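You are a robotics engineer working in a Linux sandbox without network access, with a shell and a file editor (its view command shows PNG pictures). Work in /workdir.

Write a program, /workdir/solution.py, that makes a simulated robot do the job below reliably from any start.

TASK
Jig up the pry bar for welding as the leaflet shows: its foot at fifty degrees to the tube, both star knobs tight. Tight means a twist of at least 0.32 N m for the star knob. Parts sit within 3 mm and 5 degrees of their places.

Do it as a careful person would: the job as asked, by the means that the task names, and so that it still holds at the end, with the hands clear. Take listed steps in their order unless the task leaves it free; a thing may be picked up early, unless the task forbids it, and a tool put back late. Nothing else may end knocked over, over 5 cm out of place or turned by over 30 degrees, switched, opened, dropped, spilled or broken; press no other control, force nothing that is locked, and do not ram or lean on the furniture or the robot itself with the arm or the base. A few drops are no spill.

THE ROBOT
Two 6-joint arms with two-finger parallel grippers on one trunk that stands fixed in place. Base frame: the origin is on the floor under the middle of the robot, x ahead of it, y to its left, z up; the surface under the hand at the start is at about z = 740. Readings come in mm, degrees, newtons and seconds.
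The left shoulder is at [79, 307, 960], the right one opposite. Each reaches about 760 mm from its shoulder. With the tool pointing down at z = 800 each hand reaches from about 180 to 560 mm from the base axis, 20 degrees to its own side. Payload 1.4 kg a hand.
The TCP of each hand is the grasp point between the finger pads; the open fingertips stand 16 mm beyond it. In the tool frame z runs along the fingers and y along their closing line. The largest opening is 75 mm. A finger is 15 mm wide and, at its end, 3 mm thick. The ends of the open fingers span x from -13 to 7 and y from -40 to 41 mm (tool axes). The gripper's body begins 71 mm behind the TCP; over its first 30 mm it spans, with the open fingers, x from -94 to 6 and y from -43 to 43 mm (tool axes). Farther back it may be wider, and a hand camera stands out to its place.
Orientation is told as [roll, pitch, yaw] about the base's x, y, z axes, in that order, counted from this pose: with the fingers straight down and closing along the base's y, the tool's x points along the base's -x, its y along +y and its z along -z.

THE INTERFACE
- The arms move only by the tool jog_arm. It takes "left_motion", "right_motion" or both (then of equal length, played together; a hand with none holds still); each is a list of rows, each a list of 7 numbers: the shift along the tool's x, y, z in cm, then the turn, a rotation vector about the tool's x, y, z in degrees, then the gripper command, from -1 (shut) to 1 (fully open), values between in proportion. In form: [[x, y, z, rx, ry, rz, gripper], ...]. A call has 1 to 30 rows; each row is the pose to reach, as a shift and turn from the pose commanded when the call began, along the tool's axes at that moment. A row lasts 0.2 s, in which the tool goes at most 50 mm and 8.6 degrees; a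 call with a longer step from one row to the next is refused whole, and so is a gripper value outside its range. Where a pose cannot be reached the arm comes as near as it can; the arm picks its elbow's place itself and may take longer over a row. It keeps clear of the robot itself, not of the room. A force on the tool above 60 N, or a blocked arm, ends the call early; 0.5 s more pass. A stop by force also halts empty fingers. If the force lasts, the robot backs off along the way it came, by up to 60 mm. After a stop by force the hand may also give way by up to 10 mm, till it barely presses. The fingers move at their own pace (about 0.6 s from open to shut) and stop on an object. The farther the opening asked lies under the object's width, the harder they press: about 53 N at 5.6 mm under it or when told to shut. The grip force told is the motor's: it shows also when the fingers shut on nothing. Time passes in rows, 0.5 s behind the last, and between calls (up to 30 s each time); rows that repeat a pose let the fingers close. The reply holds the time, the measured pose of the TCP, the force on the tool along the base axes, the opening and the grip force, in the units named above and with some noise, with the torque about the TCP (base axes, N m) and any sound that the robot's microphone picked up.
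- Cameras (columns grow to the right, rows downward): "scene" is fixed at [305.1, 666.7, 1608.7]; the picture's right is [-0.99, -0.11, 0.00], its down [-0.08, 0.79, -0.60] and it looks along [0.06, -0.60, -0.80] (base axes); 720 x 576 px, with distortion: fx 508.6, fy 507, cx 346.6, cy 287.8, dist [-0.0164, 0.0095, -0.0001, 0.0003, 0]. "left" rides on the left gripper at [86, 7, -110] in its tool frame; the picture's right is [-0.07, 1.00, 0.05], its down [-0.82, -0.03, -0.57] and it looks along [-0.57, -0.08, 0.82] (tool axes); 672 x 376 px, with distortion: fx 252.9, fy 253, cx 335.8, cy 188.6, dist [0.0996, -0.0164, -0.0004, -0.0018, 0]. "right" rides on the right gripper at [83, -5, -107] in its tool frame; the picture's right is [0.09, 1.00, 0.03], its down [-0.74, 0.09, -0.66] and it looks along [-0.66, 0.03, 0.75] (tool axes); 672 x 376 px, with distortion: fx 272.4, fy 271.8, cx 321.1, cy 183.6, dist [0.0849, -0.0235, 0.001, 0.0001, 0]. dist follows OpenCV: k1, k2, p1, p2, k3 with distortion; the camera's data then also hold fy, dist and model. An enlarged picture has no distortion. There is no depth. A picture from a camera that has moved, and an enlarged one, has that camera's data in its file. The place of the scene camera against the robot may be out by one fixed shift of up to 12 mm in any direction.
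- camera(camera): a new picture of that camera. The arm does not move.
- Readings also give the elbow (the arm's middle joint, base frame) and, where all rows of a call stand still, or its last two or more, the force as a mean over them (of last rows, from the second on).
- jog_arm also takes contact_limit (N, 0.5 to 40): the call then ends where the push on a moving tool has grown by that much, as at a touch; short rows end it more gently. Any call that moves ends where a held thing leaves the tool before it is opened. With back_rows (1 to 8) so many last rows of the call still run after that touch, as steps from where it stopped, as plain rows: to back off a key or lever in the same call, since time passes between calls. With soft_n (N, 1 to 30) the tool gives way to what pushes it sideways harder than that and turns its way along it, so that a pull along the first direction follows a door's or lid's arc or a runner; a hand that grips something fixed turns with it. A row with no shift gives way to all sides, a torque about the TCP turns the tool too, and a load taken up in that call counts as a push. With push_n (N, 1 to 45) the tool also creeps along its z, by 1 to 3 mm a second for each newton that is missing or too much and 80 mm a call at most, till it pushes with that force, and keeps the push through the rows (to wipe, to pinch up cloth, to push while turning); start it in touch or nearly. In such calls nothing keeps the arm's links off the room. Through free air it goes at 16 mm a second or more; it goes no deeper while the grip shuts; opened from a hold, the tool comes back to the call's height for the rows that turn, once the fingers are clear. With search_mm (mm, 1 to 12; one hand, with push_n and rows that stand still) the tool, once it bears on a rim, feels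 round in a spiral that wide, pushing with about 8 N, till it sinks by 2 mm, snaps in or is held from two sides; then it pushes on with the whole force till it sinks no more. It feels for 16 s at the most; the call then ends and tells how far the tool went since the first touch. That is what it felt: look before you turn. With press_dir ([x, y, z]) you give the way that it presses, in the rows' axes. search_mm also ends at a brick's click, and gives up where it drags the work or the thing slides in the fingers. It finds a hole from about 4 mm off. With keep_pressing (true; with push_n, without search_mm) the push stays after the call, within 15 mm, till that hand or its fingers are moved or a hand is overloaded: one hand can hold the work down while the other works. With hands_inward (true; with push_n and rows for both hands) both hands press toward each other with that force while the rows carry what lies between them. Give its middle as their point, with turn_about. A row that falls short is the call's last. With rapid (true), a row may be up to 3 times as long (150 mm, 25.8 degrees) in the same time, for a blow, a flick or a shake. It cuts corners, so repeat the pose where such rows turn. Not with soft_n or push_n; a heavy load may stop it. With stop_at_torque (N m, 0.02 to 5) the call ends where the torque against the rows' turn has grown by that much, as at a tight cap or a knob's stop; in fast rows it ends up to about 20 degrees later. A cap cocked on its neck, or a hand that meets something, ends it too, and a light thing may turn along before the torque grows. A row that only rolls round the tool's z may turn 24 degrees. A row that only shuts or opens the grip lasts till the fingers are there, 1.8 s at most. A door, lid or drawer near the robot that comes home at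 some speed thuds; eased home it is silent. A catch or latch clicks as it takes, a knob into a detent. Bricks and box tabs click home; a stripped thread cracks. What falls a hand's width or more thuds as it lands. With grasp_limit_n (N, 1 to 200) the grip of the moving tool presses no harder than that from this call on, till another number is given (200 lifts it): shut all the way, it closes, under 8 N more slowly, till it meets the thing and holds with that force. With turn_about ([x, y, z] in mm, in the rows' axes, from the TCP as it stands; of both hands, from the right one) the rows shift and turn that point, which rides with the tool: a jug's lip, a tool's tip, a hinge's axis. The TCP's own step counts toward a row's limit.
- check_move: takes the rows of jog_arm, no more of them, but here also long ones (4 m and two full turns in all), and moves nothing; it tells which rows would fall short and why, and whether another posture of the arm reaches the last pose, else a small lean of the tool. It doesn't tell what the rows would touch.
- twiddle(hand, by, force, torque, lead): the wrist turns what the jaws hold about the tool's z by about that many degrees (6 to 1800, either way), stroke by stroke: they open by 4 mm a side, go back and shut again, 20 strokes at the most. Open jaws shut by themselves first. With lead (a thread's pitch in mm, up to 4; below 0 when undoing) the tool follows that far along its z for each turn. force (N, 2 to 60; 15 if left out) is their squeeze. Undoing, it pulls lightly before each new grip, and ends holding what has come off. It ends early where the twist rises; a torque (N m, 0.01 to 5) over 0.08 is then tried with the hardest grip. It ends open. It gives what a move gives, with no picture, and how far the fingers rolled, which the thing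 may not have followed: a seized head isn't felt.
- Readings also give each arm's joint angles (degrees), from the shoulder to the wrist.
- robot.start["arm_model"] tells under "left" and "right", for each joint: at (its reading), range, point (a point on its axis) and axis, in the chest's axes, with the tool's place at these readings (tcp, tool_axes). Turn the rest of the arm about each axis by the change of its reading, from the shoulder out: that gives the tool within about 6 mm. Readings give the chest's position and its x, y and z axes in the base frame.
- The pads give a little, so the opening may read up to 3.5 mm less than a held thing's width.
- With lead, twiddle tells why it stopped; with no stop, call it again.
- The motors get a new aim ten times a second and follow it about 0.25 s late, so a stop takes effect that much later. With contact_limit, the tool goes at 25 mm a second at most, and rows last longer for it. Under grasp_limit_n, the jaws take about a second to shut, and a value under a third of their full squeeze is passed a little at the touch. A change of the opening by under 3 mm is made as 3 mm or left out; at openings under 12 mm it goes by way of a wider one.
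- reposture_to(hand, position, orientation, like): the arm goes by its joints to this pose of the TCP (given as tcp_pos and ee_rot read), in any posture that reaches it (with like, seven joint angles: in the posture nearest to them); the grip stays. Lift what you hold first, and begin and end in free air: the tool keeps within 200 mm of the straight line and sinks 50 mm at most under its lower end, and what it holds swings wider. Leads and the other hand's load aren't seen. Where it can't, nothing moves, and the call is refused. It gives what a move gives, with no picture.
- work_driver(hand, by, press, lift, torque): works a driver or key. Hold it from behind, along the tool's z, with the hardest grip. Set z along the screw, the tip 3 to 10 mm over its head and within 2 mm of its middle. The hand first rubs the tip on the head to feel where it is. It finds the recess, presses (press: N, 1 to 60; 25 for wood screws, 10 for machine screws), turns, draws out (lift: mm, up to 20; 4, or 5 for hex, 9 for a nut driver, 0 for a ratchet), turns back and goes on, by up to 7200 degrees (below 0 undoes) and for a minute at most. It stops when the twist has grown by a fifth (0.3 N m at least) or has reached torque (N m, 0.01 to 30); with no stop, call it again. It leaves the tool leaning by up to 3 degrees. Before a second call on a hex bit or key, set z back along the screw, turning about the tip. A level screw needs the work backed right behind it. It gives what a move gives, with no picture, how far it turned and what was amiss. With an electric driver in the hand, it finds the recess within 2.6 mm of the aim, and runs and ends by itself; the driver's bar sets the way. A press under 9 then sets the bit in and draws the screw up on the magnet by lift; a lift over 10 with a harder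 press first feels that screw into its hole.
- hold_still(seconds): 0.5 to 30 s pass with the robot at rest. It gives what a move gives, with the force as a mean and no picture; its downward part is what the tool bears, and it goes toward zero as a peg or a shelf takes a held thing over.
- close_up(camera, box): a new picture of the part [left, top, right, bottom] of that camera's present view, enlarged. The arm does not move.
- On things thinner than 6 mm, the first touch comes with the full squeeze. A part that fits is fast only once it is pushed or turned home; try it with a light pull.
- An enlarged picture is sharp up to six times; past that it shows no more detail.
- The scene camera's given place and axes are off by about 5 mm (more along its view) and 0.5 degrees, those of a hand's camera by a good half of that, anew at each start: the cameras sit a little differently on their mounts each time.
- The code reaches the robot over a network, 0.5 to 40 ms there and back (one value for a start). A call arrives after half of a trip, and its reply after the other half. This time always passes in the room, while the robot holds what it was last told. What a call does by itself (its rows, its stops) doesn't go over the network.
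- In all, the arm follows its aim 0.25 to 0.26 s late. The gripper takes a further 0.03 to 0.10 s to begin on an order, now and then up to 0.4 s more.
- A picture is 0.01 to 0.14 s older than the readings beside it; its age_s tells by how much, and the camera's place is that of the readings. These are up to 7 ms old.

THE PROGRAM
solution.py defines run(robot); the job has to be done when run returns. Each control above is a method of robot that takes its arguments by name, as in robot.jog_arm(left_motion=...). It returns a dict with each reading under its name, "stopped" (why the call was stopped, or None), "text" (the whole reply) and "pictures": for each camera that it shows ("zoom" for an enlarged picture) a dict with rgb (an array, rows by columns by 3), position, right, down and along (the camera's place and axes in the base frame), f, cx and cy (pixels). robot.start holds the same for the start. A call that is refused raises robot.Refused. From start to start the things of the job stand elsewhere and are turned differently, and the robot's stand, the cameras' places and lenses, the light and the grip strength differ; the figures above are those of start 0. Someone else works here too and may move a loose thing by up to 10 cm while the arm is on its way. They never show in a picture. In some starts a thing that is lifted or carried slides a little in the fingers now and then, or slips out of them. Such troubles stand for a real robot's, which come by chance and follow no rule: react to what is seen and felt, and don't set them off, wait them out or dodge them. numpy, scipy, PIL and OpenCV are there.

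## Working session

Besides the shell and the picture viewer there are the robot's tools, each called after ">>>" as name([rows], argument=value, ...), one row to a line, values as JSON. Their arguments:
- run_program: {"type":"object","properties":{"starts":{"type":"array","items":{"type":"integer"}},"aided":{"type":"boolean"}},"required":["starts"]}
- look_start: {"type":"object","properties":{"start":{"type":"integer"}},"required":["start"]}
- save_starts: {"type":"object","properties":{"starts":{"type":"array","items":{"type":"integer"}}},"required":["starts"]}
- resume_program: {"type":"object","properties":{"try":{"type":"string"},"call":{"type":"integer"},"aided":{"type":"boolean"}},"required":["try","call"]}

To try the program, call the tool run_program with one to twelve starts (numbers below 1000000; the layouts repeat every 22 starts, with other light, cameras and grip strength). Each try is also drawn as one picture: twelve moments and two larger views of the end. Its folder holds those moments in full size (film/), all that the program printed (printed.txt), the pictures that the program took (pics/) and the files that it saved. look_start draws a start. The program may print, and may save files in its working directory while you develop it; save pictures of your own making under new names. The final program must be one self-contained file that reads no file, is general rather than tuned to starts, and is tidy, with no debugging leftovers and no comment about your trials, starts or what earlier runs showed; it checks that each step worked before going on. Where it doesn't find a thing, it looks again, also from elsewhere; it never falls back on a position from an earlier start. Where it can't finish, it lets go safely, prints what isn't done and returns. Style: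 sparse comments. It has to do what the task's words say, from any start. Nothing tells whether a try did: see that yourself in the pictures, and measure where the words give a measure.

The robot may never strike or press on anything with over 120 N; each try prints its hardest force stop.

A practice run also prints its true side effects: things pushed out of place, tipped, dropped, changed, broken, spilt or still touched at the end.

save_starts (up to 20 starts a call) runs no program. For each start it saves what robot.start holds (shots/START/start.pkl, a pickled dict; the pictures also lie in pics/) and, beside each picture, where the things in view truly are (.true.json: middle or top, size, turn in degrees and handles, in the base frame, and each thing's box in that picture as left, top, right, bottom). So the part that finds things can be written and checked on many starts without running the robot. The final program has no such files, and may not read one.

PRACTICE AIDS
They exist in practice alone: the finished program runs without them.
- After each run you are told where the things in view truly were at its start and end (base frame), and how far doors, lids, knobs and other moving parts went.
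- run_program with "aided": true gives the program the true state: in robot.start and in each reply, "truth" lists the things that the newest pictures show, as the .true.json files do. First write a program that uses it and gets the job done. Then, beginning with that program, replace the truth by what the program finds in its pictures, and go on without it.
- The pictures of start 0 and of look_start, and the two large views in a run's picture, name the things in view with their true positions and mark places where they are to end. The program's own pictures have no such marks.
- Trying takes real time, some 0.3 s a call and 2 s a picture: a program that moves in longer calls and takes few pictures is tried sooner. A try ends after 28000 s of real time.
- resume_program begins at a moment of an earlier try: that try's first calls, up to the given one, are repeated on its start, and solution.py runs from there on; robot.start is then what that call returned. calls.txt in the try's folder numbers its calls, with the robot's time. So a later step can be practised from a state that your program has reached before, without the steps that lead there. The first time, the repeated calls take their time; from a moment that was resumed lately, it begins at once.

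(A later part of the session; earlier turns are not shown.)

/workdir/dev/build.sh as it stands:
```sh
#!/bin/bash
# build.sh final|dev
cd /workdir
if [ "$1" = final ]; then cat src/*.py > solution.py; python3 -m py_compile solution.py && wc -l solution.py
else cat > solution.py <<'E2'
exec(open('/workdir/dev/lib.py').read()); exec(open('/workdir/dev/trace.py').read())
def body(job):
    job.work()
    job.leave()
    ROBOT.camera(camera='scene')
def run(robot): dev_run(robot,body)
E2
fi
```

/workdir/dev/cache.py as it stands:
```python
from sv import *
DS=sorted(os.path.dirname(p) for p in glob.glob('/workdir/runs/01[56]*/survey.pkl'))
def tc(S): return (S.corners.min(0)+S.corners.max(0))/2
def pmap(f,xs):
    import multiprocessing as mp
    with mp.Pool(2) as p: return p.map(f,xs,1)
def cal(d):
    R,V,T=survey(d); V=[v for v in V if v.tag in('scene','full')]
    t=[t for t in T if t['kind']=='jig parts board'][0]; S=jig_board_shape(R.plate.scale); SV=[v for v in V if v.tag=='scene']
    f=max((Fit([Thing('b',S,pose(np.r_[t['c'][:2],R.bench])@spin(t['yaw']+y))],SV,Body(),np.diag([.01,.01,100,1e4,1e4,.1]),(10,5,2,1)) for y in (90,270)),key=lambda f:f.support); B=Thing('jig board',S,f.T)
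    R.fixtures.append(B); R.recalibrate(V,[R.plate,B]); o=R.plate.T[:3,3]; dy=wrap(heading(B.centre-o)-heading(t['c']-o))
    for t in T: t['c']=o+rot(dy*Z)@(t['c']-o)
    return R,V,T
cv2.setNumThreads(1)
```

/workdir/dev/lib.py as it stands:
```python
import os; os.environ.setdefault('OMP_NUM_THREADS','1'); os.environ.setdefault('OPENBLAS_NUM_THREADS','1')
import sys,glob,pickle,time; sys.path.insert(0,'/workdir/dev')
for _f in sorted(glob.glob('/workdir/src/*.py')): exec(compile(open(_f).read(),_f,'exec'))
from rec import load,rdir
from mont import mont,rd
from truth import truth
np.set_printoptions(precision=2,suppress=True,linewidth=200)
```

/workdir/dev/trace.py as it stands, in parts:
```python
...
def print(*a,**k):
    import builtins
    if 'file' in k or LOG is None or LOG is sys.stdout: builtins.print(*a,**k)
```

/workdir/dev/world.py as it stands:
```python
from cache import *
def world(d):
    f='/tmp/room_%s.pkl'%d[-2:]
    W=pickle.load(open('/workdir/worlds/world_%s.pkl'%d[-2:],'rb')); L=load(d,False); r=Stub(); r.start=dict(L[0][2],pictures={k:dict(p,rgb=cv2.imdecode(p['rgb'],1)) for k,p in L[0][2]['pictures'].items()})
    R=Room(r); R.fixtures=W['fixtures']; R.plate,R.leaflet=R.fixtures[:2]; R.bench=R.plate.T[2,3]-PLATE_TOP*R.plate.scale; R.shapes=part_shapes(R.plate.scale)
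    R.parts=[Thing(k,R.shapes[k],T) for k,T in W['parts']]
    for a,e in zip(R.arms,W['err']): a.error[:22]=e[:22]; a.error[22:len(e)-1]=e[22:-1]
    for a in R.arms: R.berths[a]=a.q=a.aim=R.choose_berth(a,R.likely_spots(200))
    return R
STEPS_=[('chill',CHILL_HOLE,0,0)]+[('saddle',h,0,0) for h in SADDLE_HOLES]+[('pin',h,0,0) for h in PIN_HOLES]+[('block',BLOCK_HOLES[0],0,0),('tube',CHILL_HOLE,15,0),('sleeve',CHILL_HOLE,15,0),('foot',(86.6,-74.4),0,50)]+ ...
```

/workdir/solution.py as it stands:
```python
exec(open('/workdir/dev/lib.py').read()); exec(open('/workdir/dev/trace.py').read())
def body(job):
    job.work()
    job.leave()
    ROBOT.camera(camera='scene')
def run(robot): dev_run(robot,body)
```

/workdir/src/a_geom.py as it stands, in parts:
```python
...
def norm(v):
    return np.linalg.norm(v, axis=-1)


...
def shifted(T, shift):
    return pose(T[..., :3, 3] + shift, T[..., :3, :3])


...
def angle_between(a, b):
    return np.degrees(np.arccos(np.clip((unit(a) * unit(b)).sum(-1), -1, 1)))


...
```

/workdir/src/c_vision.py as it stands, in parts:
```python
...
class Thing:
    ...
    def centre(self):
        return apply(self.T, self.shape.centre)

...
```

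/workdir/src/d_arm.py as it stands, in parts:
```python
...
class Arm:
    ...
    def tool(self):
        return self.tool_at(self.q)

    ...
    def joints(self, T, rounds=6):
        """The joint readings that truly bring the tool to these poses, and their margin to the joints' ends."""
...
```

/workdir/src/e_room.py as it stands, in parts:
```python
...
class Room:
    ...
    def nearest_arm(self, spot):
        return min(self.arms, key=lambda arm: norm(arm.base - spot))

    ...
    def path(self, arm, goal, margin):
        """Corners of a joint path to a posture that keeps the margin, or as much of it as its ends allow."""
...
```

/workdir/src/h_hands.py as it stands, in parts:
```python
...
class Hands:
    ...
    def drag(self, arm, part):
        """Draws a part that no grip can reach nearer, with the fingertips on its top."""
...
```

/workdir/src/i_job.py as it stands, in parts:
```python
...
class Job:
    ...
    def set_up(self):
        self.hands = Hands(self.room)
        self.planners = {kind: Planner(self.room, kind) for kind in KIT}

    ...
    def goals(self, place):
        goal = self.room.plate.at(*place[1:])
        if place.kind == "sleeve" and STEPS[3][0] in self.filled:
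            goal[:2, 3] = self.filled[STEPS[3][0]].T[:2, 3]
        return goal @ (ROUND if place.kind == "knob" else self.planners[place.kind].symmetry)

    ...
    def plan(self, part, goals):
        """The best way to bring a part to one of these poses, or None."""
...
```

View /tmp/m.png

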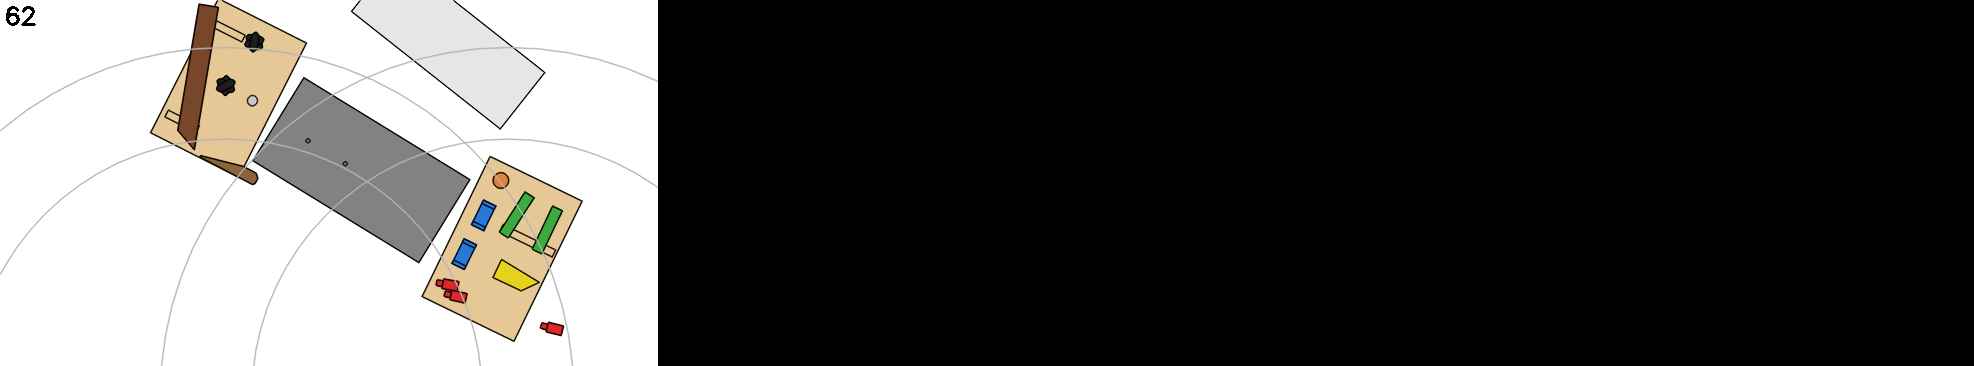

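```bash
cd /workdir && grep -n "def drag\|def loosen\|def nearest_arm\|give=0" src/*.py && cd dev && cat > t13.py <<'E'
from world import *
d=[d for d in DS if d[-2:]=='62'][0]
R=world(d); J=Job.__new__(Job); J.room=R; J.filled={}; J.set_up()
k=max((p for p in R.parts if p.kind=='knob'),key=lambda p:p.centre[0])
R.parts=[k]
arm=R.nearest_arm(k.centre); print(arm.side,k.centre,norm((k.centre-arm.base)[:2]), k.T[:3,2])
def gn(arm,tool,way,dist):
    print('go',tool.round(2),arm.joints(tool),arm.joints(shifted(tool,-25*Z)), angle_between(tool[:3,2],-Z))
    print('path',R.path(arm,np.clip(arm.joints(tool)[0],LOW+1,HIGH-1),25))
J.hands.go_near=gn; R.park=lambda a:None; arm.open=lambda w:setattr(arm,'width',w); J.hands.look_at=lambda *a:None; arm.reach=lambda *a:None; arm.shift=lambda s:print('shift',s)
J.hands.drag(arm,k)
r=J.plan(k,J.goals(STEPS[-1][0])); print(r and (r.cost,[a.side for a,_ in r.legs]))
E
python3 t13.py
```

```text
src/e_room.py:46:    def nearest_arm(self, spot):
src/h_hands.py:109:    def grasp(self, arm, part, grip, width, obstacles, give=0.0):
src/h_hands.py:151:    def drag(self, arm, part):
src/i_job.py:181:    def loosen(self, part):
left [811.49 239.92 763.18] 753.8857858473984 [-0.01  0.01  1.  ]
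go [[ -0.07   0.33   0.94 801.15]
 [  0.91   0.4   -0.08 240.75]
 [ -0.41   0.85  -0.33 804.86]
 [  0.     0.     0.     1.  ]] (array([ -7.1 ,  79.67,  47.17, -18.33,  -2.33,  59.35]), np.float64(11.707219274767436)) (array([ -7.11,  83.82,  44.54, -19.85,  -2.34,  59.35]), np.float64(10.392057600608705)) 70.99999999999999
path [array([ -7.1 ,  79.67,  47.17, -18.33,  -2.33,  59.35])]
shift [ -0.  -0. -13.]
shift [-69.78   5.58   0.  ]
shift [ 0.  0. 45.]
(np.float64(6.10797227836516), ['left'])
```

```bash
cd /workdir && dev/build.sh dev && rm -rf runs/031*/pics runs/02[5-9]*/pics runs/030*/pics && cp -r src /tmp/src_033 && free -m | head -2
```

```text
               total        used        free      shared  buff/cache   available
Mem:            3987         359        3641          13         220        3627
```

>>> run_program(starts=[44,46,49,50,51,55,57,58,59,62,64,67], aided=true)

```text
start 44: the program ran to its end; ended at 859 s after 808 calls; force stops 0; side effects: none; picture: runs/033_start44/film.png
truly, at the start (base frame, mm): jig plate middle [490.0, 9.0, 779.0], turned 76.0 degrees; stop pin middle [278.0, -227.0, 766.0], turned 38.0 degrees; stop pin middle [255.0, -164.0, 761.0], turned 89.0 degrees; stop pin middle [352.0, -348.0, 766.0], turned -167.0 degrees; tube saddle middle [214.0, -205.0, 759.0], turned -107.0 degrees; clamp strap middle [459.0, -308.0, 775.0], turned -95.0 degrees; tube saddle middle [436.0, -245.0, 764.0], turned 85.0 degrees; clamp strap middle [454.0, -368.0, 775.0], turned -95.0 degrees; copper chill block middle [510.0, -251.0, 758.0], turned -118.0 degrees; angle block middle [190.0, -389.0, 759.0], turned -65.0 degrees; handle tube middle [562.0, 425.0, 775.0], turned 173.0 degrees; steel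 sleeve middle [521.0, 291.0, 769.0], turned -20.0 degrees; forged bar foot middle [484.0, 381.0, 773.0], turned 160.0 degrees; star knob middle [568.0, 313.0, 763.0], turned 143.0 degrees; star knob middle [658.0, 273.0, 763.0], turned -41.0 degrees; jig parts board middle [389.0, -302.0, 765.0], turned -95.0 degrees
truly, at the end (base frame, mm): jig plate middle [490.0, 9.0, 779.0], turned 76.0 degrees; stop pin middle [591.0, 69.0, 773.0], turned 77.0 degrees; stop pin middle [556.0, 142.0, 773.0], turned 130.0 degrees; stop pin middle [492.0, -168.0, 773.0], turned 26.0 degrees; tube saddle middle [526.0, -33.0, 772.0], turned -104.0 degrees; clamp strap middle [459.0, -308.0, 775.0], turned -95.0 degrees; tube saddle middle [506.0, -115.0, 772.0], turned 76.0 degrees; clamp strap middle [454.0, -368.0, 775.0], turned -95.0 degrees; copper chill block middle [541.0, 26.0, 766.0], turned -102.0 degrees; angle block middle [509.0, 119.0, 771.0], turned 76.0 degrees; handle tube middle [528.0, -24.0, 788.0], turned 76.0 degrees; steel sleeve middle [540.0, 25.0, 794.0], turned -42.0 degrees; forged bar foot middle [552.0, 126.0, 785.0], turned 127.0 degrees; star knob middle [568.0, 313.0, 763.0], turned 143.0 degrees; star knob middle [658.0, 273.0, 763.0], turned -41.0 degrees; jig parts board middle [389.0, -302.0, 765.0], turned -95.0 degrees

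start 46: the program ran to its end; ended at 1189 s after 950 calls; force stops 0; side effects: none; picture: runs/033_start46/film.png
truly, at the start (base frame, mm): jig plate middle [406.0, 227.0, 780.0], turned -88.0 degrees; stop pin middle [392.0, -165.0, 766.0], turned 82.0 degrees; stop pin middle [336.0, -236.0, 761.0], turned -1.0 degrees; stop pin middle [304.0, -84.0, 761.0], turned 147.0 degrees; tube saddle middle [486.0, 15.0, 753.0], turned -80.0 degrees; clamp strap middle [585.0, -125.0, 775.0], turned -89.0 degrees; tube saddle middle [556.0, -62.0, 765.0], turned 85.0 degrees; clamp strap middle [637.0, -169.0, 754.0], turned -95.0 degrees; copper chill block middle [633.0, -61.0, 758.0], turned 81.0 degrees; angle block middle [434.0, -275.0, 755.0], turned 172.0 degrees; handle tube middle [320.0, 619.0, 772.0], turned 14.0 degrees; steel sleeve middle [350.0, 505.0, 767.0], turned -70.0 degrees; forged bar foot middle [273.0, 492.0, 772.0], turned -37.0 degrees; star knob middle [408.0, 515.0, 761.0], turned -43.0 degrees; star knob middle [438.0, 578.0, 761.0], turned 38.0 degrees; bar parts board middle [355.0, 560.0, 751.0], turned -80.0 degrees
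truly, at the end (base frame, mm): jig plate middle [406.0, 227.0, 780.0], turned -88.0 degrees; stop pin middle [379.0, 76.0, 774.0], turned 126.0 degrees; stop pin middle [323.0, 139.0, 774.0], turned 61.0 degrees; stop pin middle [353.0, 401.0, 774.0], turned 105.0 degrees; tube saddle middle [355.0, 346.0, 772.0], turned 92.0 degrees; clamp strap middle [390.0, 347.0, 783.0], turned -88.0 degrees; tube saddle middle [358.0, 259.0, 772.0], turned 92.0 degrees; clamp strap middle [394.0, 260.0, 783.0], turned -88.0 degrees; copper chill block middle [360.0, 196.0, 766.0], turned 148.0 degrees; angle block middle [419.0, 112.0, 771.0], turned -88.0 degrees; handle tube middle [358.0, 249.0, 789.0], turned -88.0 degrees; steel sleeve middle [361.0, 197.0, 796.0], turned -138.0 degrees; forged bar foot middle [378.0, 94.0, 786.0], turned -37.0 degrees; star knob middle [395.0, 347.0, 818.0], turned -20.0 degrees; star knob middle [399.0, 260.0, 818.0], turned 14.0 degrees

start 49: the program ran to its end; ended at 1699 s after 1365 calls; force stops 0; side effects: none; picture: runs/033_start49/film.png
truly, at the start (base frame, mm): jig plate middle [506.0, 42.0, 786.0], turned 179.0 degrees; stop pin middle [316.0, -214.0, 768.0], turned -76.0 degrees; stop pin middle [377.0, -114.0, 768.0], turned -148.0 degrees; stop pin middle [571.0, -143.0, 768.0], turned 37.0 degrees; tube saddle middle [308.0, -322.0, 766.0], turned 80.0 degrees; clamp strap middle [569.0, -284.0, 782.0], turned -99.0 degrees; tube saddle middle [551.0, -220.0, 771.0], turned 81.0 degrees; clamp strap middle [559.0, -344.0, 782.0], turned -99.0 degrees; copper chill block middle [625.0, -232.0, 765.0], turned 72.0 degrees; angle block middle [454.0, -313.0, 770.0], turned -101.0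 degrees; handle tube middle [587.0, 469.0, 780.0], turned -179.0 degrees; steel sleeve middle [577.0, 327.0, 775.0], turned 143.0 degrees; forged bar foot middle [484.0, 373.0, 779.0], turned 126.0 degrees; star knob middle [610.0, 348.0, 769.0], turned -65.0 degrees; star knob middle [684.0, 292.0, 769.0], turned -26.0 degrees; bar parts board middle [583.0, 393.0, 759.0], turned -105.0 degrees
truly, at the end (base frame, mm): jig plate middle [506.0, 42.0, 786.0], turned 179.0 degrees; stop pin middle [363.0, 76.0, 780.0], turned -117.0 degrees; stop pin middle [426.0, 126.0, 780.0], turned 44.0 degrees; stop pin middle [676.0, 84.0, 780.0], turned 50.0 degrees; tube saddle middle [623.0, 85.0, 779.0], turned 0.0 degrees; clamp strap middle [622.0, 51.0, 789.0], turned -180.0 degrees; tube saddle middle [539.0, 86.0, 779.0], turned 179.0 degrees; clamp strap middle [538.0, 52.0, 789.0], turned 180.0 degrees; angle block middle [395.0, 36.0, 778.0], turned 179.0 degrees; handle tube middle [529.0, 86.0, 794.0], turned 179.0 degrees; steel sleeve middle [479.0, 87.0, 801.0], turned -109.0 degrees; forged bar foot middle [381.0, 76.0, 792.0], turned -131.0 degrees; star knob middle [539.0, 47.0, 823.0], turned 144.0 degrees; star knob middle [622.0, 46.0, 823.0], turned -176.0 degrees; leaflet middle [866.0, -7.0, 884.0], turned -99.0 degrees; bar parts board middle [583.0, 394.0, 759.0], turned -104.0 degrees

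start 50: the program ran to its end; ended at 102 s after 50 calls; force stops 0; side effects: none; picture: runs/033_start50/film.png
truly, at the start (base frame, mm): jig plate middle [492.0, 226.0, 771.0], turned -176.0 degrees; stop pin middle [443.0, 104.0, 740.0], turned -167.0 degrees; stop pin middle [389.0, 60.0, 752.0], turned -89.0 degrees; stop pin middle [480.0, -154.0, 752.0], turned -77.0 degrees; tube saddle middle [500.0, 33.0, 756.0], turned 103.0 degrees; clamp strap middle [627.0, -2.0, 766.0], turned -77.0 degrees; tube saddle middle [584.0, 53.0, 756.0], turned 103.0 degrees; clamp strap middle [706.0, -97.0, 742.0], turned -47.0 degrees; copper chill block middle [659.0, 71.0, 749.0], turned -55.0 degrees; angle block middle [528.0, -76.0, 755.0], turned -77.0 degrees; handle tube middle [384.0, 707.0, 766.0], turned 7.0 degrees; steel sleeve middle [371.0, 589.0, 760.0], turned 64.0 degrees; forged bar foot middle [301.0, 588.0, 765.0], turned -61.0 degrees; star knob middle [430.0, 631.0, 754.0], turned -18.0 degrees; star knob middle [520.0, 542.0, 754.0], turned 115.0 degrees; jig parts board middle [557.0, -18.0, 756.0], turned -77.0 degrees
truly, at the end (base frame, mm): jig plate middle [492.0, 226.0, 771.0], turned -176.0 degrees; stop pin middle [443.0, 104.0, 740.0], turned -167.0 degrees; stop pin middle [389.0, 60.0, 752.0], turned -89.0 degrees; stop pin middle [480.0, -154.0, 752.0], turned -77.0 degrees; tube saddle middle [500.0, 33.0, 756.0], turned 103.0 degrees; clamp strap middle [627.0, -2.0, 766.0], turned -77.0 degrees; tube saddle middle [584.0, 53.0, 756.0], turned 103.0 degrees; clamp strap middle [706.0, -97.0, 742.0], turned -47.0 degrees; copper chill block middle [659.0, 71.0, 749.0], turned -55.0 degrees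; angle block middle [528.0, -76.0, 755.0], turned -77.0 degrees; handle tube middle [384.0, 707.0, 766.0], turned 7.0 degrees; steel sleeve middle [371.0, 589.0, 760.0], turned 64.0 degrees; forged bar foot middle [301.0, 588.0, 765.0], turned -61.0 degrees; star knob middle [430.0, 631.0, 754.0], turned -18.0 degrees; star knob middle [520.0, 542.0, 754.0], turned 115.0 degrees

start 51: the program ran to its end; ended at 1630 s after 1319 calls; force stops 0; side effects: none; picture: runs/033_start51/film.png
truly, at the start (base frame, mm): jig plate middle [541.0, 54.0, 779.0], turned -94.0 degrees; stop pin middle [478.0, -152.0, 749.0], turned -13.0 degrees; stop pin middle [679.0, -383.0, 761.0], turned 89.0 degrees; stop pin middle [422.0, -141.0, 749.0], turned 15.0 degrees; tube saddle middle [476.0, -211.0, 764.0], turned 82.0 degrees; clamp strap middle [577.0, -287.0, 775.0], turned -98.0 degrees; tube saddle middle [559.0, -223.0, 764.0], turned 82.0 degrees; clamp strap middle [580.0, -368.0, 754.0], turned -154.0 degrees; copper chill block middle [632.0, -234.0, 758.0], turned 29.0 degrees; angle block middle [406.0, -386.0, 756.0], turned -13.0 degrees; handle tube middle [541.0, 456.0, 772.0], turned 164.0 degrees; steel sleeve middle [530.0, 395.0, 767.0], turned 125.0 degrees; forged bar foot middle [516.0, 318.0, 772.0], turned 101.0 degrees; star knob middle [577.0, 386.0, 761.0], turned 119.0 degrees; star knob middle [658.0, 332.0, 761.0], turned -6.0 degrees; bar parts board middle [561.0, 392.0, 751.0], turned -98.0 degrees
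truly, at the end (base frame, mm): jig plate middle [537.0, 55.0, 779.0], turned -93.0 degrees; stop pin middle [502.0, 227.0, 773.0], turned 163.0 degrees; stop pin middle [449.0, -22.0, 773.0], turned 52.0 degrees; stop pin middle [497.0, -88.0, 773.0], turned -106.0 degrees; tube saddle middle [498.0, 174.0, 772.0], turned 87.0 degrees; clamp strap middle [528.0, 88.0, 782.0], turned -93.0 degrees; tube saddle middle [494.0, 90.0, 772.0], turned 87.0 degrees; clamp strap middle [533.0, 172.0, 782.0], turned -93.0 degrees; angle block middle [539.0, -56.0, 771.0], turned -93.0 degrees; handle tube middle [493.0, 79.0, 788.0], turned -93.0 degrees; steel sleeve middle [490.0, 29.0, 794.0], turned 112.0 degrees; forged bar foot middle [498.0, -70.0, 785.0], turned -43.0 degrees; star knob middle [538.0, 171.0, 816.0], turned 87.0 degrees; star knob middle [533.0, 88.0, 816.0], turned -163.0 degrees

start 55: the program ran to its end; ended at 1393 s after 1109 calls; force stops 0; side effects: none; picture: runs/033_start55/film.png
truly, at the start (base frame, mm): jig plate middle [466.0, 38.0, 781.0], turned 94.0 degrees; stop pin middle [257.0, -133.0, 761.0], turned -6.0 degrees; stop pin middle [570.0, -403.0, 748.0], turned -110.0 degrees; stop pin middle [251.0, -260.0, 779.0], turned -88.0 degrees; tube saddle middle [229.0, -353.0, 758.0], turned 105.0 degrees; clamp strap middle [528.0, -321.0, 754.0], turned -112.0 degrees; tube saddle middle [476.0, -236.0, 764.0], turned 66.0 degrees; clamp strap middle [451.0, -367.0, 775.0], turned -114.0 degrees; copper chill block middle [549.0, -268.0, 758.0], turned 50.0 degrees; angle block middle [311.0, -401.0, 759.0], turned -5.0 degrees; handle tube middle [510.0, 422.0, 773.0], turned 1.0 degrees; steel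 sleeve middle [536.0, 353.0, 768.0], turned 162.0 degrees; forged bar foot middle [373.0, 316.0, 773.0], turned 137.0 degrees; star knob middle [570.0, 322.0, 761.0], turned -107.0 degrees; star knob middle [628.0, 321.0, 761.0], turned -1.0 degrees; bar parts board middle [519.0, 368.0, 751.0], turned -99.0 degrees
truly, at the end (base frame, mm): jig plate middle [466.0, 38.0, 781.0], turned 94.0 degrees; stop pin middle [548.0, 132.0, 774.0], turned 43.0 degrees; stop pin middle [488.0, 195.0, 774.0], turned 153.0 degrees; stop pin middle [527.0, -141.0, 776.0], turned 98.0 degrees; tube saddle middle [516.0, 7.0, 773.0], turned 95.0 degrees; clamp strap middle [480.0, 3.0, 784.0], turned 94.0 degrees; tube saddle middle [523.0, -83.0, 774.0], turned 95.0 degrees; clamp strap middle [486.0, -85.0, 785.0], turned 94.0 degrees; copper chill block middle [512.0, 72.0, 767.0], turned -25.0 degrees; angle block middle [448.0, 156.0, 772.0], turned 95.0 degrees; handle tube middle [515.0, 19.0, 790.0], turned 95.0 degrees; steel sleeve middle [510.0, 72.0, 797.0], turned -95.0 degrees; forged bar foot middle [489.0, 177.0, 787.0], turned 144.0 degrees; star knob middle [475.0, 4.0, 821.0], turned 30.0 degrees; star knob middle [481.0, -86.0, 821.0], turned -123.0 degrees; jig parts board middle [408.0, -277.0, 765.0], turned -114.0 degrees

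start 57: the program ran to its end; ended at 817 s after 742 calls; force stops 0; side effects: none; picture: runs/033_start57/film.png
truly, at the start (base frame, mm): jig plate middle [497.0, 126.0, 783.0], turned -77.0 degrees; stop pin middle [414.0, -140.0, 769.0], turned -176.0 degrees; stop pin middle [701.0, -190.0, 764.0], turned 168.0 degrees; stop pin middle [550.0, -87.0, 752.0], turned 171.0 degrees; tube saddle middle [491.0, -146.0, 767.0], turned 176.0 degrees; clamp strap middle [605.0, -212.0, 778.0], turned -91.0 degrees; tube saddle middle [577.0, -149.0, 767.0], turned 89.0 degrees; clamp strap middle [665.0, -321.0, 753.0], turned 13.0 degrees; copper chill block middle [654.0, -150.0, 761.0], turned 73.0 degrees; angle block middle [491.0, -258.0, 766.0], turned -91.0 degrees; handle tube middle [431.0, 498.0, 772.0], turned 31.0 degrees; steel sleeve middle [482.0, 391.0, 771.0], turned 43.0 degrees; forged bar foot middle [329.0, 373.0, 776.0], turned 179.0 degrees; star knob middle [464.0, 456.0, 765.0], turned 102.0 degrees; star knob middle [541.0, 446.0, 765.0], turned 73.0 degrees; bar parts board middle [421.0, 457.0, 755.0], turned -83.0 degrees
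truly, at the end (base frame, mm): jig plate middle [497.0, 126.0, 783.0], turned -77.0 degrees; stop pin middle [433.0, 24.0, 777.0], turned -35.0 degrees; stop pin middle [499.0, -26.0, 777.0], turned -92.0 degrees; stop pin middle [413.0, 287.0, 777.0], turned -21.0 degrees; tube saddle middle [426.0, 232.0, 775.0], turned -78.0 degrees; clamp strap middle [604.0, -210.0, 778.0], turned -91.0 degrees; tube saddle middle [445.0, 148.0, 775.0], turned 103.0 degrees; clamp strap middle [665.0, -321.0, 753.0], turned 13.0 degrees; copper chill block middle [459.0, 87.0, 769.0], turned 60.0 degrees; angle block middle [530.0, 16.0, 774.0], turned -78.0 degrees; handle tube middle [448.0, 135.0, 791.0], turned -77.0 degrees; steel sleeve middle [460.0, 85.0, 798.0], turned 170.0 degrees; forged bar foot middle [329.0, 373.0, 776.0], turned 179.0 degrees; star knob middle [464.0, 456.0, 765.0], turned 102.0 degrees; star knob middle [541.0, 446.0, 765.0], turned 73.0 degrees; jig parts board middle [533.0, -209.0, 768.0], turned -91.0 degrees

start 58: the program ran to its end; ended at 327 s after 178 calls; force stops 0; side effects: none; picture: runs/033_start58/film.png
truly, at the start (base frame, mm): jig plate middle [515.0, 20.0, 773.0], turned -103.0 degrees; stop pin middle [608.0, -401.0, 742.0], turned -103.0 degrees; stop pin middle [497.0, -197.0, 742.0], turned 168.0 degrees; stop pin middle [320.0, -415.0, 754.0], turned 98.0 degrees; tube saddle middle [448.0, -469.0, 746.0], turned -78.0 degrees; clamp strap middle [498.0, -339.0, 768.0], turned -103.0 degrees; tube saddle middle [484.0, -272.0, 757.0], turned 77.0 degrees; clamp strap middle [484.0, -399.0, 768.0], turned -103.0 degrees; copper chill block middle [558.0, -289.0, 751.0], turned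 -147.0 degrees; angle block middle [378.0, -362.0, 756.0], turned -103.0 degrees; handle tube middle [593.0, 406.0, 767.0], turned -168.0 degrees; steel sleeve middle [591.0, 348.0, 761.0], turned -128.0 degrees; forged bar foot middle [498.0, 328.0, 766.0], turned 169.0 degrees; star knob middle [652.0, 312.0, 755.0], turned 109.0 degrees; star knob middle [711.0, 252.0, 755.0], turned 61.0 degrees; jig parts board middle [428.0, -323.0, 758.0], turned -103.0 degrees
truly, at the end (base frame, mm): jig plate middle [515.0, 20.0, 773.0], turned -103.0 degrees; stop pin middle [608.0, -401.0, 742.0], turned -103.0 degrees; stop pin middle [497.0, -197.0, 742.0], turned 168.0 degrees; stop pin middle [320.0, -415.0, 754.0], turned 98.0 degrees; tube saddle middle [448.0, -469.0, 746.0], turned -78.0 degrees; clamp strap middle [498.0, -339.0, 768.0], turned -103.0 degrees; tube saddle middle [478.0, 62.0, 765.0], turned 77.0 degrees; clamp strap middle [484.0, -399.0, 768.0], turned -103.0 degrees; copper chill block middle [558.0, -289.0, 751.0], turned -147.0 degrees; angle block middle [378.0, -362.0, 756.0], turned -103.0 degrees; handle tube middle [593.0, 406.0, 767.0], turned -168.0 degrees; steel sleeve middle [591.0, 348.0, 761.0], turned -128.0 degrees; forged bar foot middle [498.0, 328.0, 766.0], turned 169.0 degrees; star knob middle [652.0, 312.0, 755.0], turned 109.0 degrees; star knob middle [711.0, 252.0, 755.0], turned 61.0 degrees; jig parts board middle [428.0, -323.0, 758.0], turned -103.0 degrees

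start 59: the program ran to its end; ended at 1472 s after 1157 calls; force stops 0; side effects: none; picture: runs/033_start59/film.png
truly, at the start (base frame, mm): jig plate middle [532.0, 15.0, 777.0], turned 80.0 degrees; stop pin middle [291.0, -196.0, 775.0], turned 47.0 degrees; stop pin middle [270.0, -332.0, 775.0], turned 38.0 degrees; stop pin middle [332.0, -156.0, 757.0], turned -180.0 degrees; tube saddle middle [605.0, -436.0, 755.0], turned -124.0 degrees; clamp strap middle [507.0, -317.0, 772.0], turned -100.0 degrees; tube saddle middle [488.0, -246.0, 761.0], turned 80.0 degrees; clamp strap middle [496.0, -383.0, 772.0], turned -100.0 degrees; copper chill block middle [570.0, -260.0, 754.0], turned -141.0 degrees; angle block middle [379.0, -349.0, 759.0], turned -100.0 degrees; handle tube middle [554.0, 430.0, 766.0], turned 18.0 degrees; steel sleeve middle [555.0, 328.0, 762.0], turned -37.0 degrees; forged bar foot middle [445.0, 323.0, 768.0], turned 162.0 degrees; star knob middle [603.0, 322.0, 756.0], turned -42.0 degrees; star knob middle [648.0, 367.0, 756.0], turned 133.0 degrees; jig parts board middle [431.0, -304.0, 761.0], turned -100.0 degrees
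truly, at the end (base frame, mm): jig plate middle [532.0, 15.0, 777.0], turned 80.0 degrees; stop pin middle [594.0, 166.0, 770.0], turned 66.0 degrees; stop pin middle [639.0, 88.0, 770.0], turned 56.0 degrees; stop pin middle [549.0, -180.0, 770.0], turned 162.0 degrees; tube saddle middle [575.0, -29.0, 769.0], turned -100.0 degrees; clamp strap middle [521.0, -115.0, 780.0], turned 80.0 degrees; tube saddle middle [559.0, -121.0, 769.0], turned 80.0 degrees; clamp strap middle [537.0, -23.0, 780.0], turned 80.0 degrees; copper chill block middle [586.0, 37.0, 762.0], turned -121.0 degrees; angle block middle [544.0, 137.0, 768.0], turned 81.0 degrees; handle tube middle [577.0, -19.0, 786.0], turned 81.0 degrees; steel sleeve middle [586.0, 36.0, 794.0], turned -57.0 degrees; forged bar foot middle [591.0, 148.0, 783.0], turned 129.0 degrees; star knob middle [532.0, -22.0, 818.0], turned 50.0 degrees; star knob middle [517.0, -113.0, 818.0], turned -163.0 degrees

start 62: the program ran to its end; ended at 1628 s after 1277 calls; force stops 0; side effects: none; picture: runs/033_start62/film.png
truly, at the start (base frame, mm): jig plate middle [528.0, 25.0, 788.0], turned -121.0 degrees; stop pin middle [286.0, -157.0, 773.0], turned -10.0 degrees; stop pin middle [193.0, -380.0, 755.0], turned -14.0 degrees; stop pin middle [262.0, -175.0, 773.0], turned 167.0 degrees; tube saddle middle [350.0, -194.0, 772.0], turned -116.0 degrees; clamp strap middle [433.0, -305.0, 783.0], turned -123.0 degrees; tube saddle middle [432.0, -235.0, 772.0], turned -116.0 degrees; clamp strap middle [401.0, -370.0, 783.0], turned -115.0 degrees; copper chill block middle [507.0, -271.0, 765.0], turned -118.0 degrees; angle block middle [299.0, -304.0, 770.0], turned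 -115.0 degrees; handle tube middle [724.0, 375.0, 779.0], turned 171.0 degrees; steel sleeve middle [675.0, 258.0, 774.0], turned -171.0 degrees; forged bar foot middle [537.0, 306.0, 779.0], turned 63.0 degrees; star knob middle [708.0, 314.0, 767.0], turned -4.0 degrees; star knob middle [801.0, 253.0, 767.0], turned -131.0 degrees; jig parts board middle [362.0, -274.0, 772.0], turned -116.0 degrees
truly, at the end (base frame, mm): jig plate middle [528.0, 25.0, 788.0], turned -121.0 degrees; stop pin middle [414.0, -93.0, 781.0], turned 9.0 degrees; stop pin middle [585.0, 213.0, 782.0], turned -126.0 degrees; stop pin middle [402.0, -4.0, 781.0], turned 167.0 degrees; tube saddle middle [553.0, 162.0, 780.0], turned -120.0 degrees; clamp strap middle [586.0, 141.0, 791.0], turned -122.0 degrees; tube saddle middle [505.0, 82.0, 780.0], turned -120.0 degrees; clamp strap middle [537.0, 62.0, 791.0], turned -121.0 degrees; copper chill block middle [470.0, 25.0, 773.0], turned -43.0 degrees; angle block middle [472.0, -84.0, 779.0], turned -121.0 degrees; handle tube middle [500.0, 73.0, 797.0], turned -121.0 degrees; steel sleeve middle [472.0, 25.0, 805.0], turned -140.0 degrees; forged bar foot middle [425.0, -77.0, 794.0], turned -72.0 degrees; star knob middle [590.0, 139.0, 829.0], turned 179.0 degrees; star knob middle [542.0, 59.0, 829.0], turned -177.0 degrees; jig parts board middle [361.0, -274.0, 772.0], turned -116.0 degrees

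start 64: the program ran to its end; ended at 768 s after 704 calls; force stops 0; side effects: the hand isn't clear of jig strap0; picture: runs/033_start64/film.png
truly, at the start (base frame, mm): jig plate middle [519.0, 258.0, 775.0], turned 180.0 degrees; stop pin middle [413.0, -87.0, 761.0], turned 141.0 degrees; stop pin middle [405.0, -8.0, 756.0], turned 175.0 degrees; stop pin middle [386.0, -161.0, 756.0], turned 82.0 degrees; tube saddle middle [486.0, -58.0, 760.0], turned -151.0 degrees; clamp strap middle [650.0, -45.0, 758.0], turned -92.0 degrees; tube saddle middle [567.0, -20.0, 760.0], turned 115.0 degrees; clamp strap middle [649.0, -124.0, 770.0], turned -65.0 degrees; copper chill block middle [639.0, 14.0, 753.0], turned 72.0 degrees; angle block middle [538.0, -161.0, 759.0], turned -65.0 degrees; handle tube middle [502.0, 600.0, 768.0], turned 4.0 degrees; steel sleeve middle [520.0, 542.0, 763.0], turned 6.0 degrees; forged bar foot middle [455.0, 447.0, 768.0], turned 16.0 degrees; star knob middle [585.0, 484.0, 756.0], turned -49.0 degrees; star knob middle [635.0, 545.0, 756.0], turned 176.0 degrees; bar parts board middle [515.0, 557.0, 746.0], turned -87.0 degrees
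truly, at the end (base frame, mm): jig plate middle [519.0, 258.0, 775.0], turned 180.0 degrees; stop pin middle [366.0, 293.0, 769.0], turned -2.0 degrees; stop pin middle [433.0, 347.0, 769.0], turned -64.0 degrees; stop pin middle [701.0, 305.0, 769.0], turned 49.0 degrees; tube saddle middle [554.0, 306.0, 767.0], turned -1.0 degrees; clamp strap middle [650.0, -45.0, 758.0], turned -92.0 degrees; tube saddle middle [643.0, 306.0, 767.0], turned 180.0 degrees; clamp strap middle [649.0, -124.0, 770.0], turned -65.0 degrees; copper chill block middle [490.0, 306.0, 761.0], turned 76.0 degrees; angle block middle [401.0, 250.0, 766.0], turned -179.0 degrees; handle tube middle [544.0, 306.0, 784.0], turned 179.0 degrees; steel sleeve middle [491.0, 307.0, 791.0], turned 47.0 degrees; forged bar foot middle [385.0, 292.0, 781.0], turned -129.0 degrees; star knob middle [585.0, 484.0, 756.0], turned -49.0 degrees; star knob middle [635.0, 545.0, 756.0], turned 176.0 degrees; jig parts board middle [554.0, -97.0, 760.0], turned -65.0 degrees

start 67: the program ran to its end; ended at 788 s after 650 calls; force stops 0; side effects: none; picture: runs/033_start67/film.png
truly, at the start (base frame, mm): jig plate middle [433.0, 182.0, 788.0], turned -79.0 degrees; stop pin middle [404.0, -94.0, 774.0], turned 9.0 degrees; stop pin middle [341.0, -161.0, 769.0], turned -157.0 degrees; stop pin middle [368.0, -276.0, 769.0], turned 72.0 degrees; tube saddle middle [341.0, -73.0, 767.0], turned -80.0 degrees; clamp strap middle [611.0, -135.0, 783.0], turned -82.0 degrees; tube saddle middle [572.0, -76.0, 772.0], turned 98.0 degrees; clamp strap middle [671.0, -186.0, 769.0], turned -116.0 degrees; copper chill block middle [651.0, -65.0, 766.0], turned 139.0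 degrees; angle block middle [502.0, -202.0, 771.0], turned -82.0 degrees; handle tube middle [354.0, 560.0, 781.0], turned -169.0 degrees; steel sleeve middle [363.0, 480.0, 776.0], turned -118.0 degrees; forged bar foot middle [211.0, 334.0, 752.0], turned -77.0 degrees; star knob middle [412.0, 443.0, 769.0], turned 125.0 degrees; star knob middle [495.0, 507.0, 769.0], turned -21.0 degrees; bar parts board middle [372.0, 497.0, 759.0], turned -71.0 degrees
truly, at the end (base frame, mm): jig plate middle [433.0, 182.0, 788.0], turned -79.0 degrees; stop pin middle [351.0, 353.0, 782.0], turned -90.0 degrees; stop pin middle [429.0, 25.0, 782.0], turned -134.0 degrees; stop pin middle [362.0, 80.0, 782.0], turned -25.0 degrees; tube saddle middle [362.0, 295.0, 780.0], turned -79.0 degrees; clamp strap middle [611.0, -135.0, 783.0], turned -82.0 degrees; tube saddle middle [380.0, 207.0, 780.0], turned 101.0 degrees; clamp strap middle [671.0, -185.0, 769.0], turned -116.0 degrees; angle block middle [464.0, 68.0, 779.0], turned -79.0 degrees; handle tube middle [382.0, 199.0, 797.0], turned -78.0 degrees; steel sleeve middle [392.0, 146.0, 804.0], turned 165.0 degrees; forged bar foot middle [270.0, 164.0, 758.0], turned -74.0 degrees; star knob middle [412.0, 443.0, 769.0], turned 125.0 degrees; star knob middle [495.0, 507.0, 769.0], turned -21.0 degrees
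```

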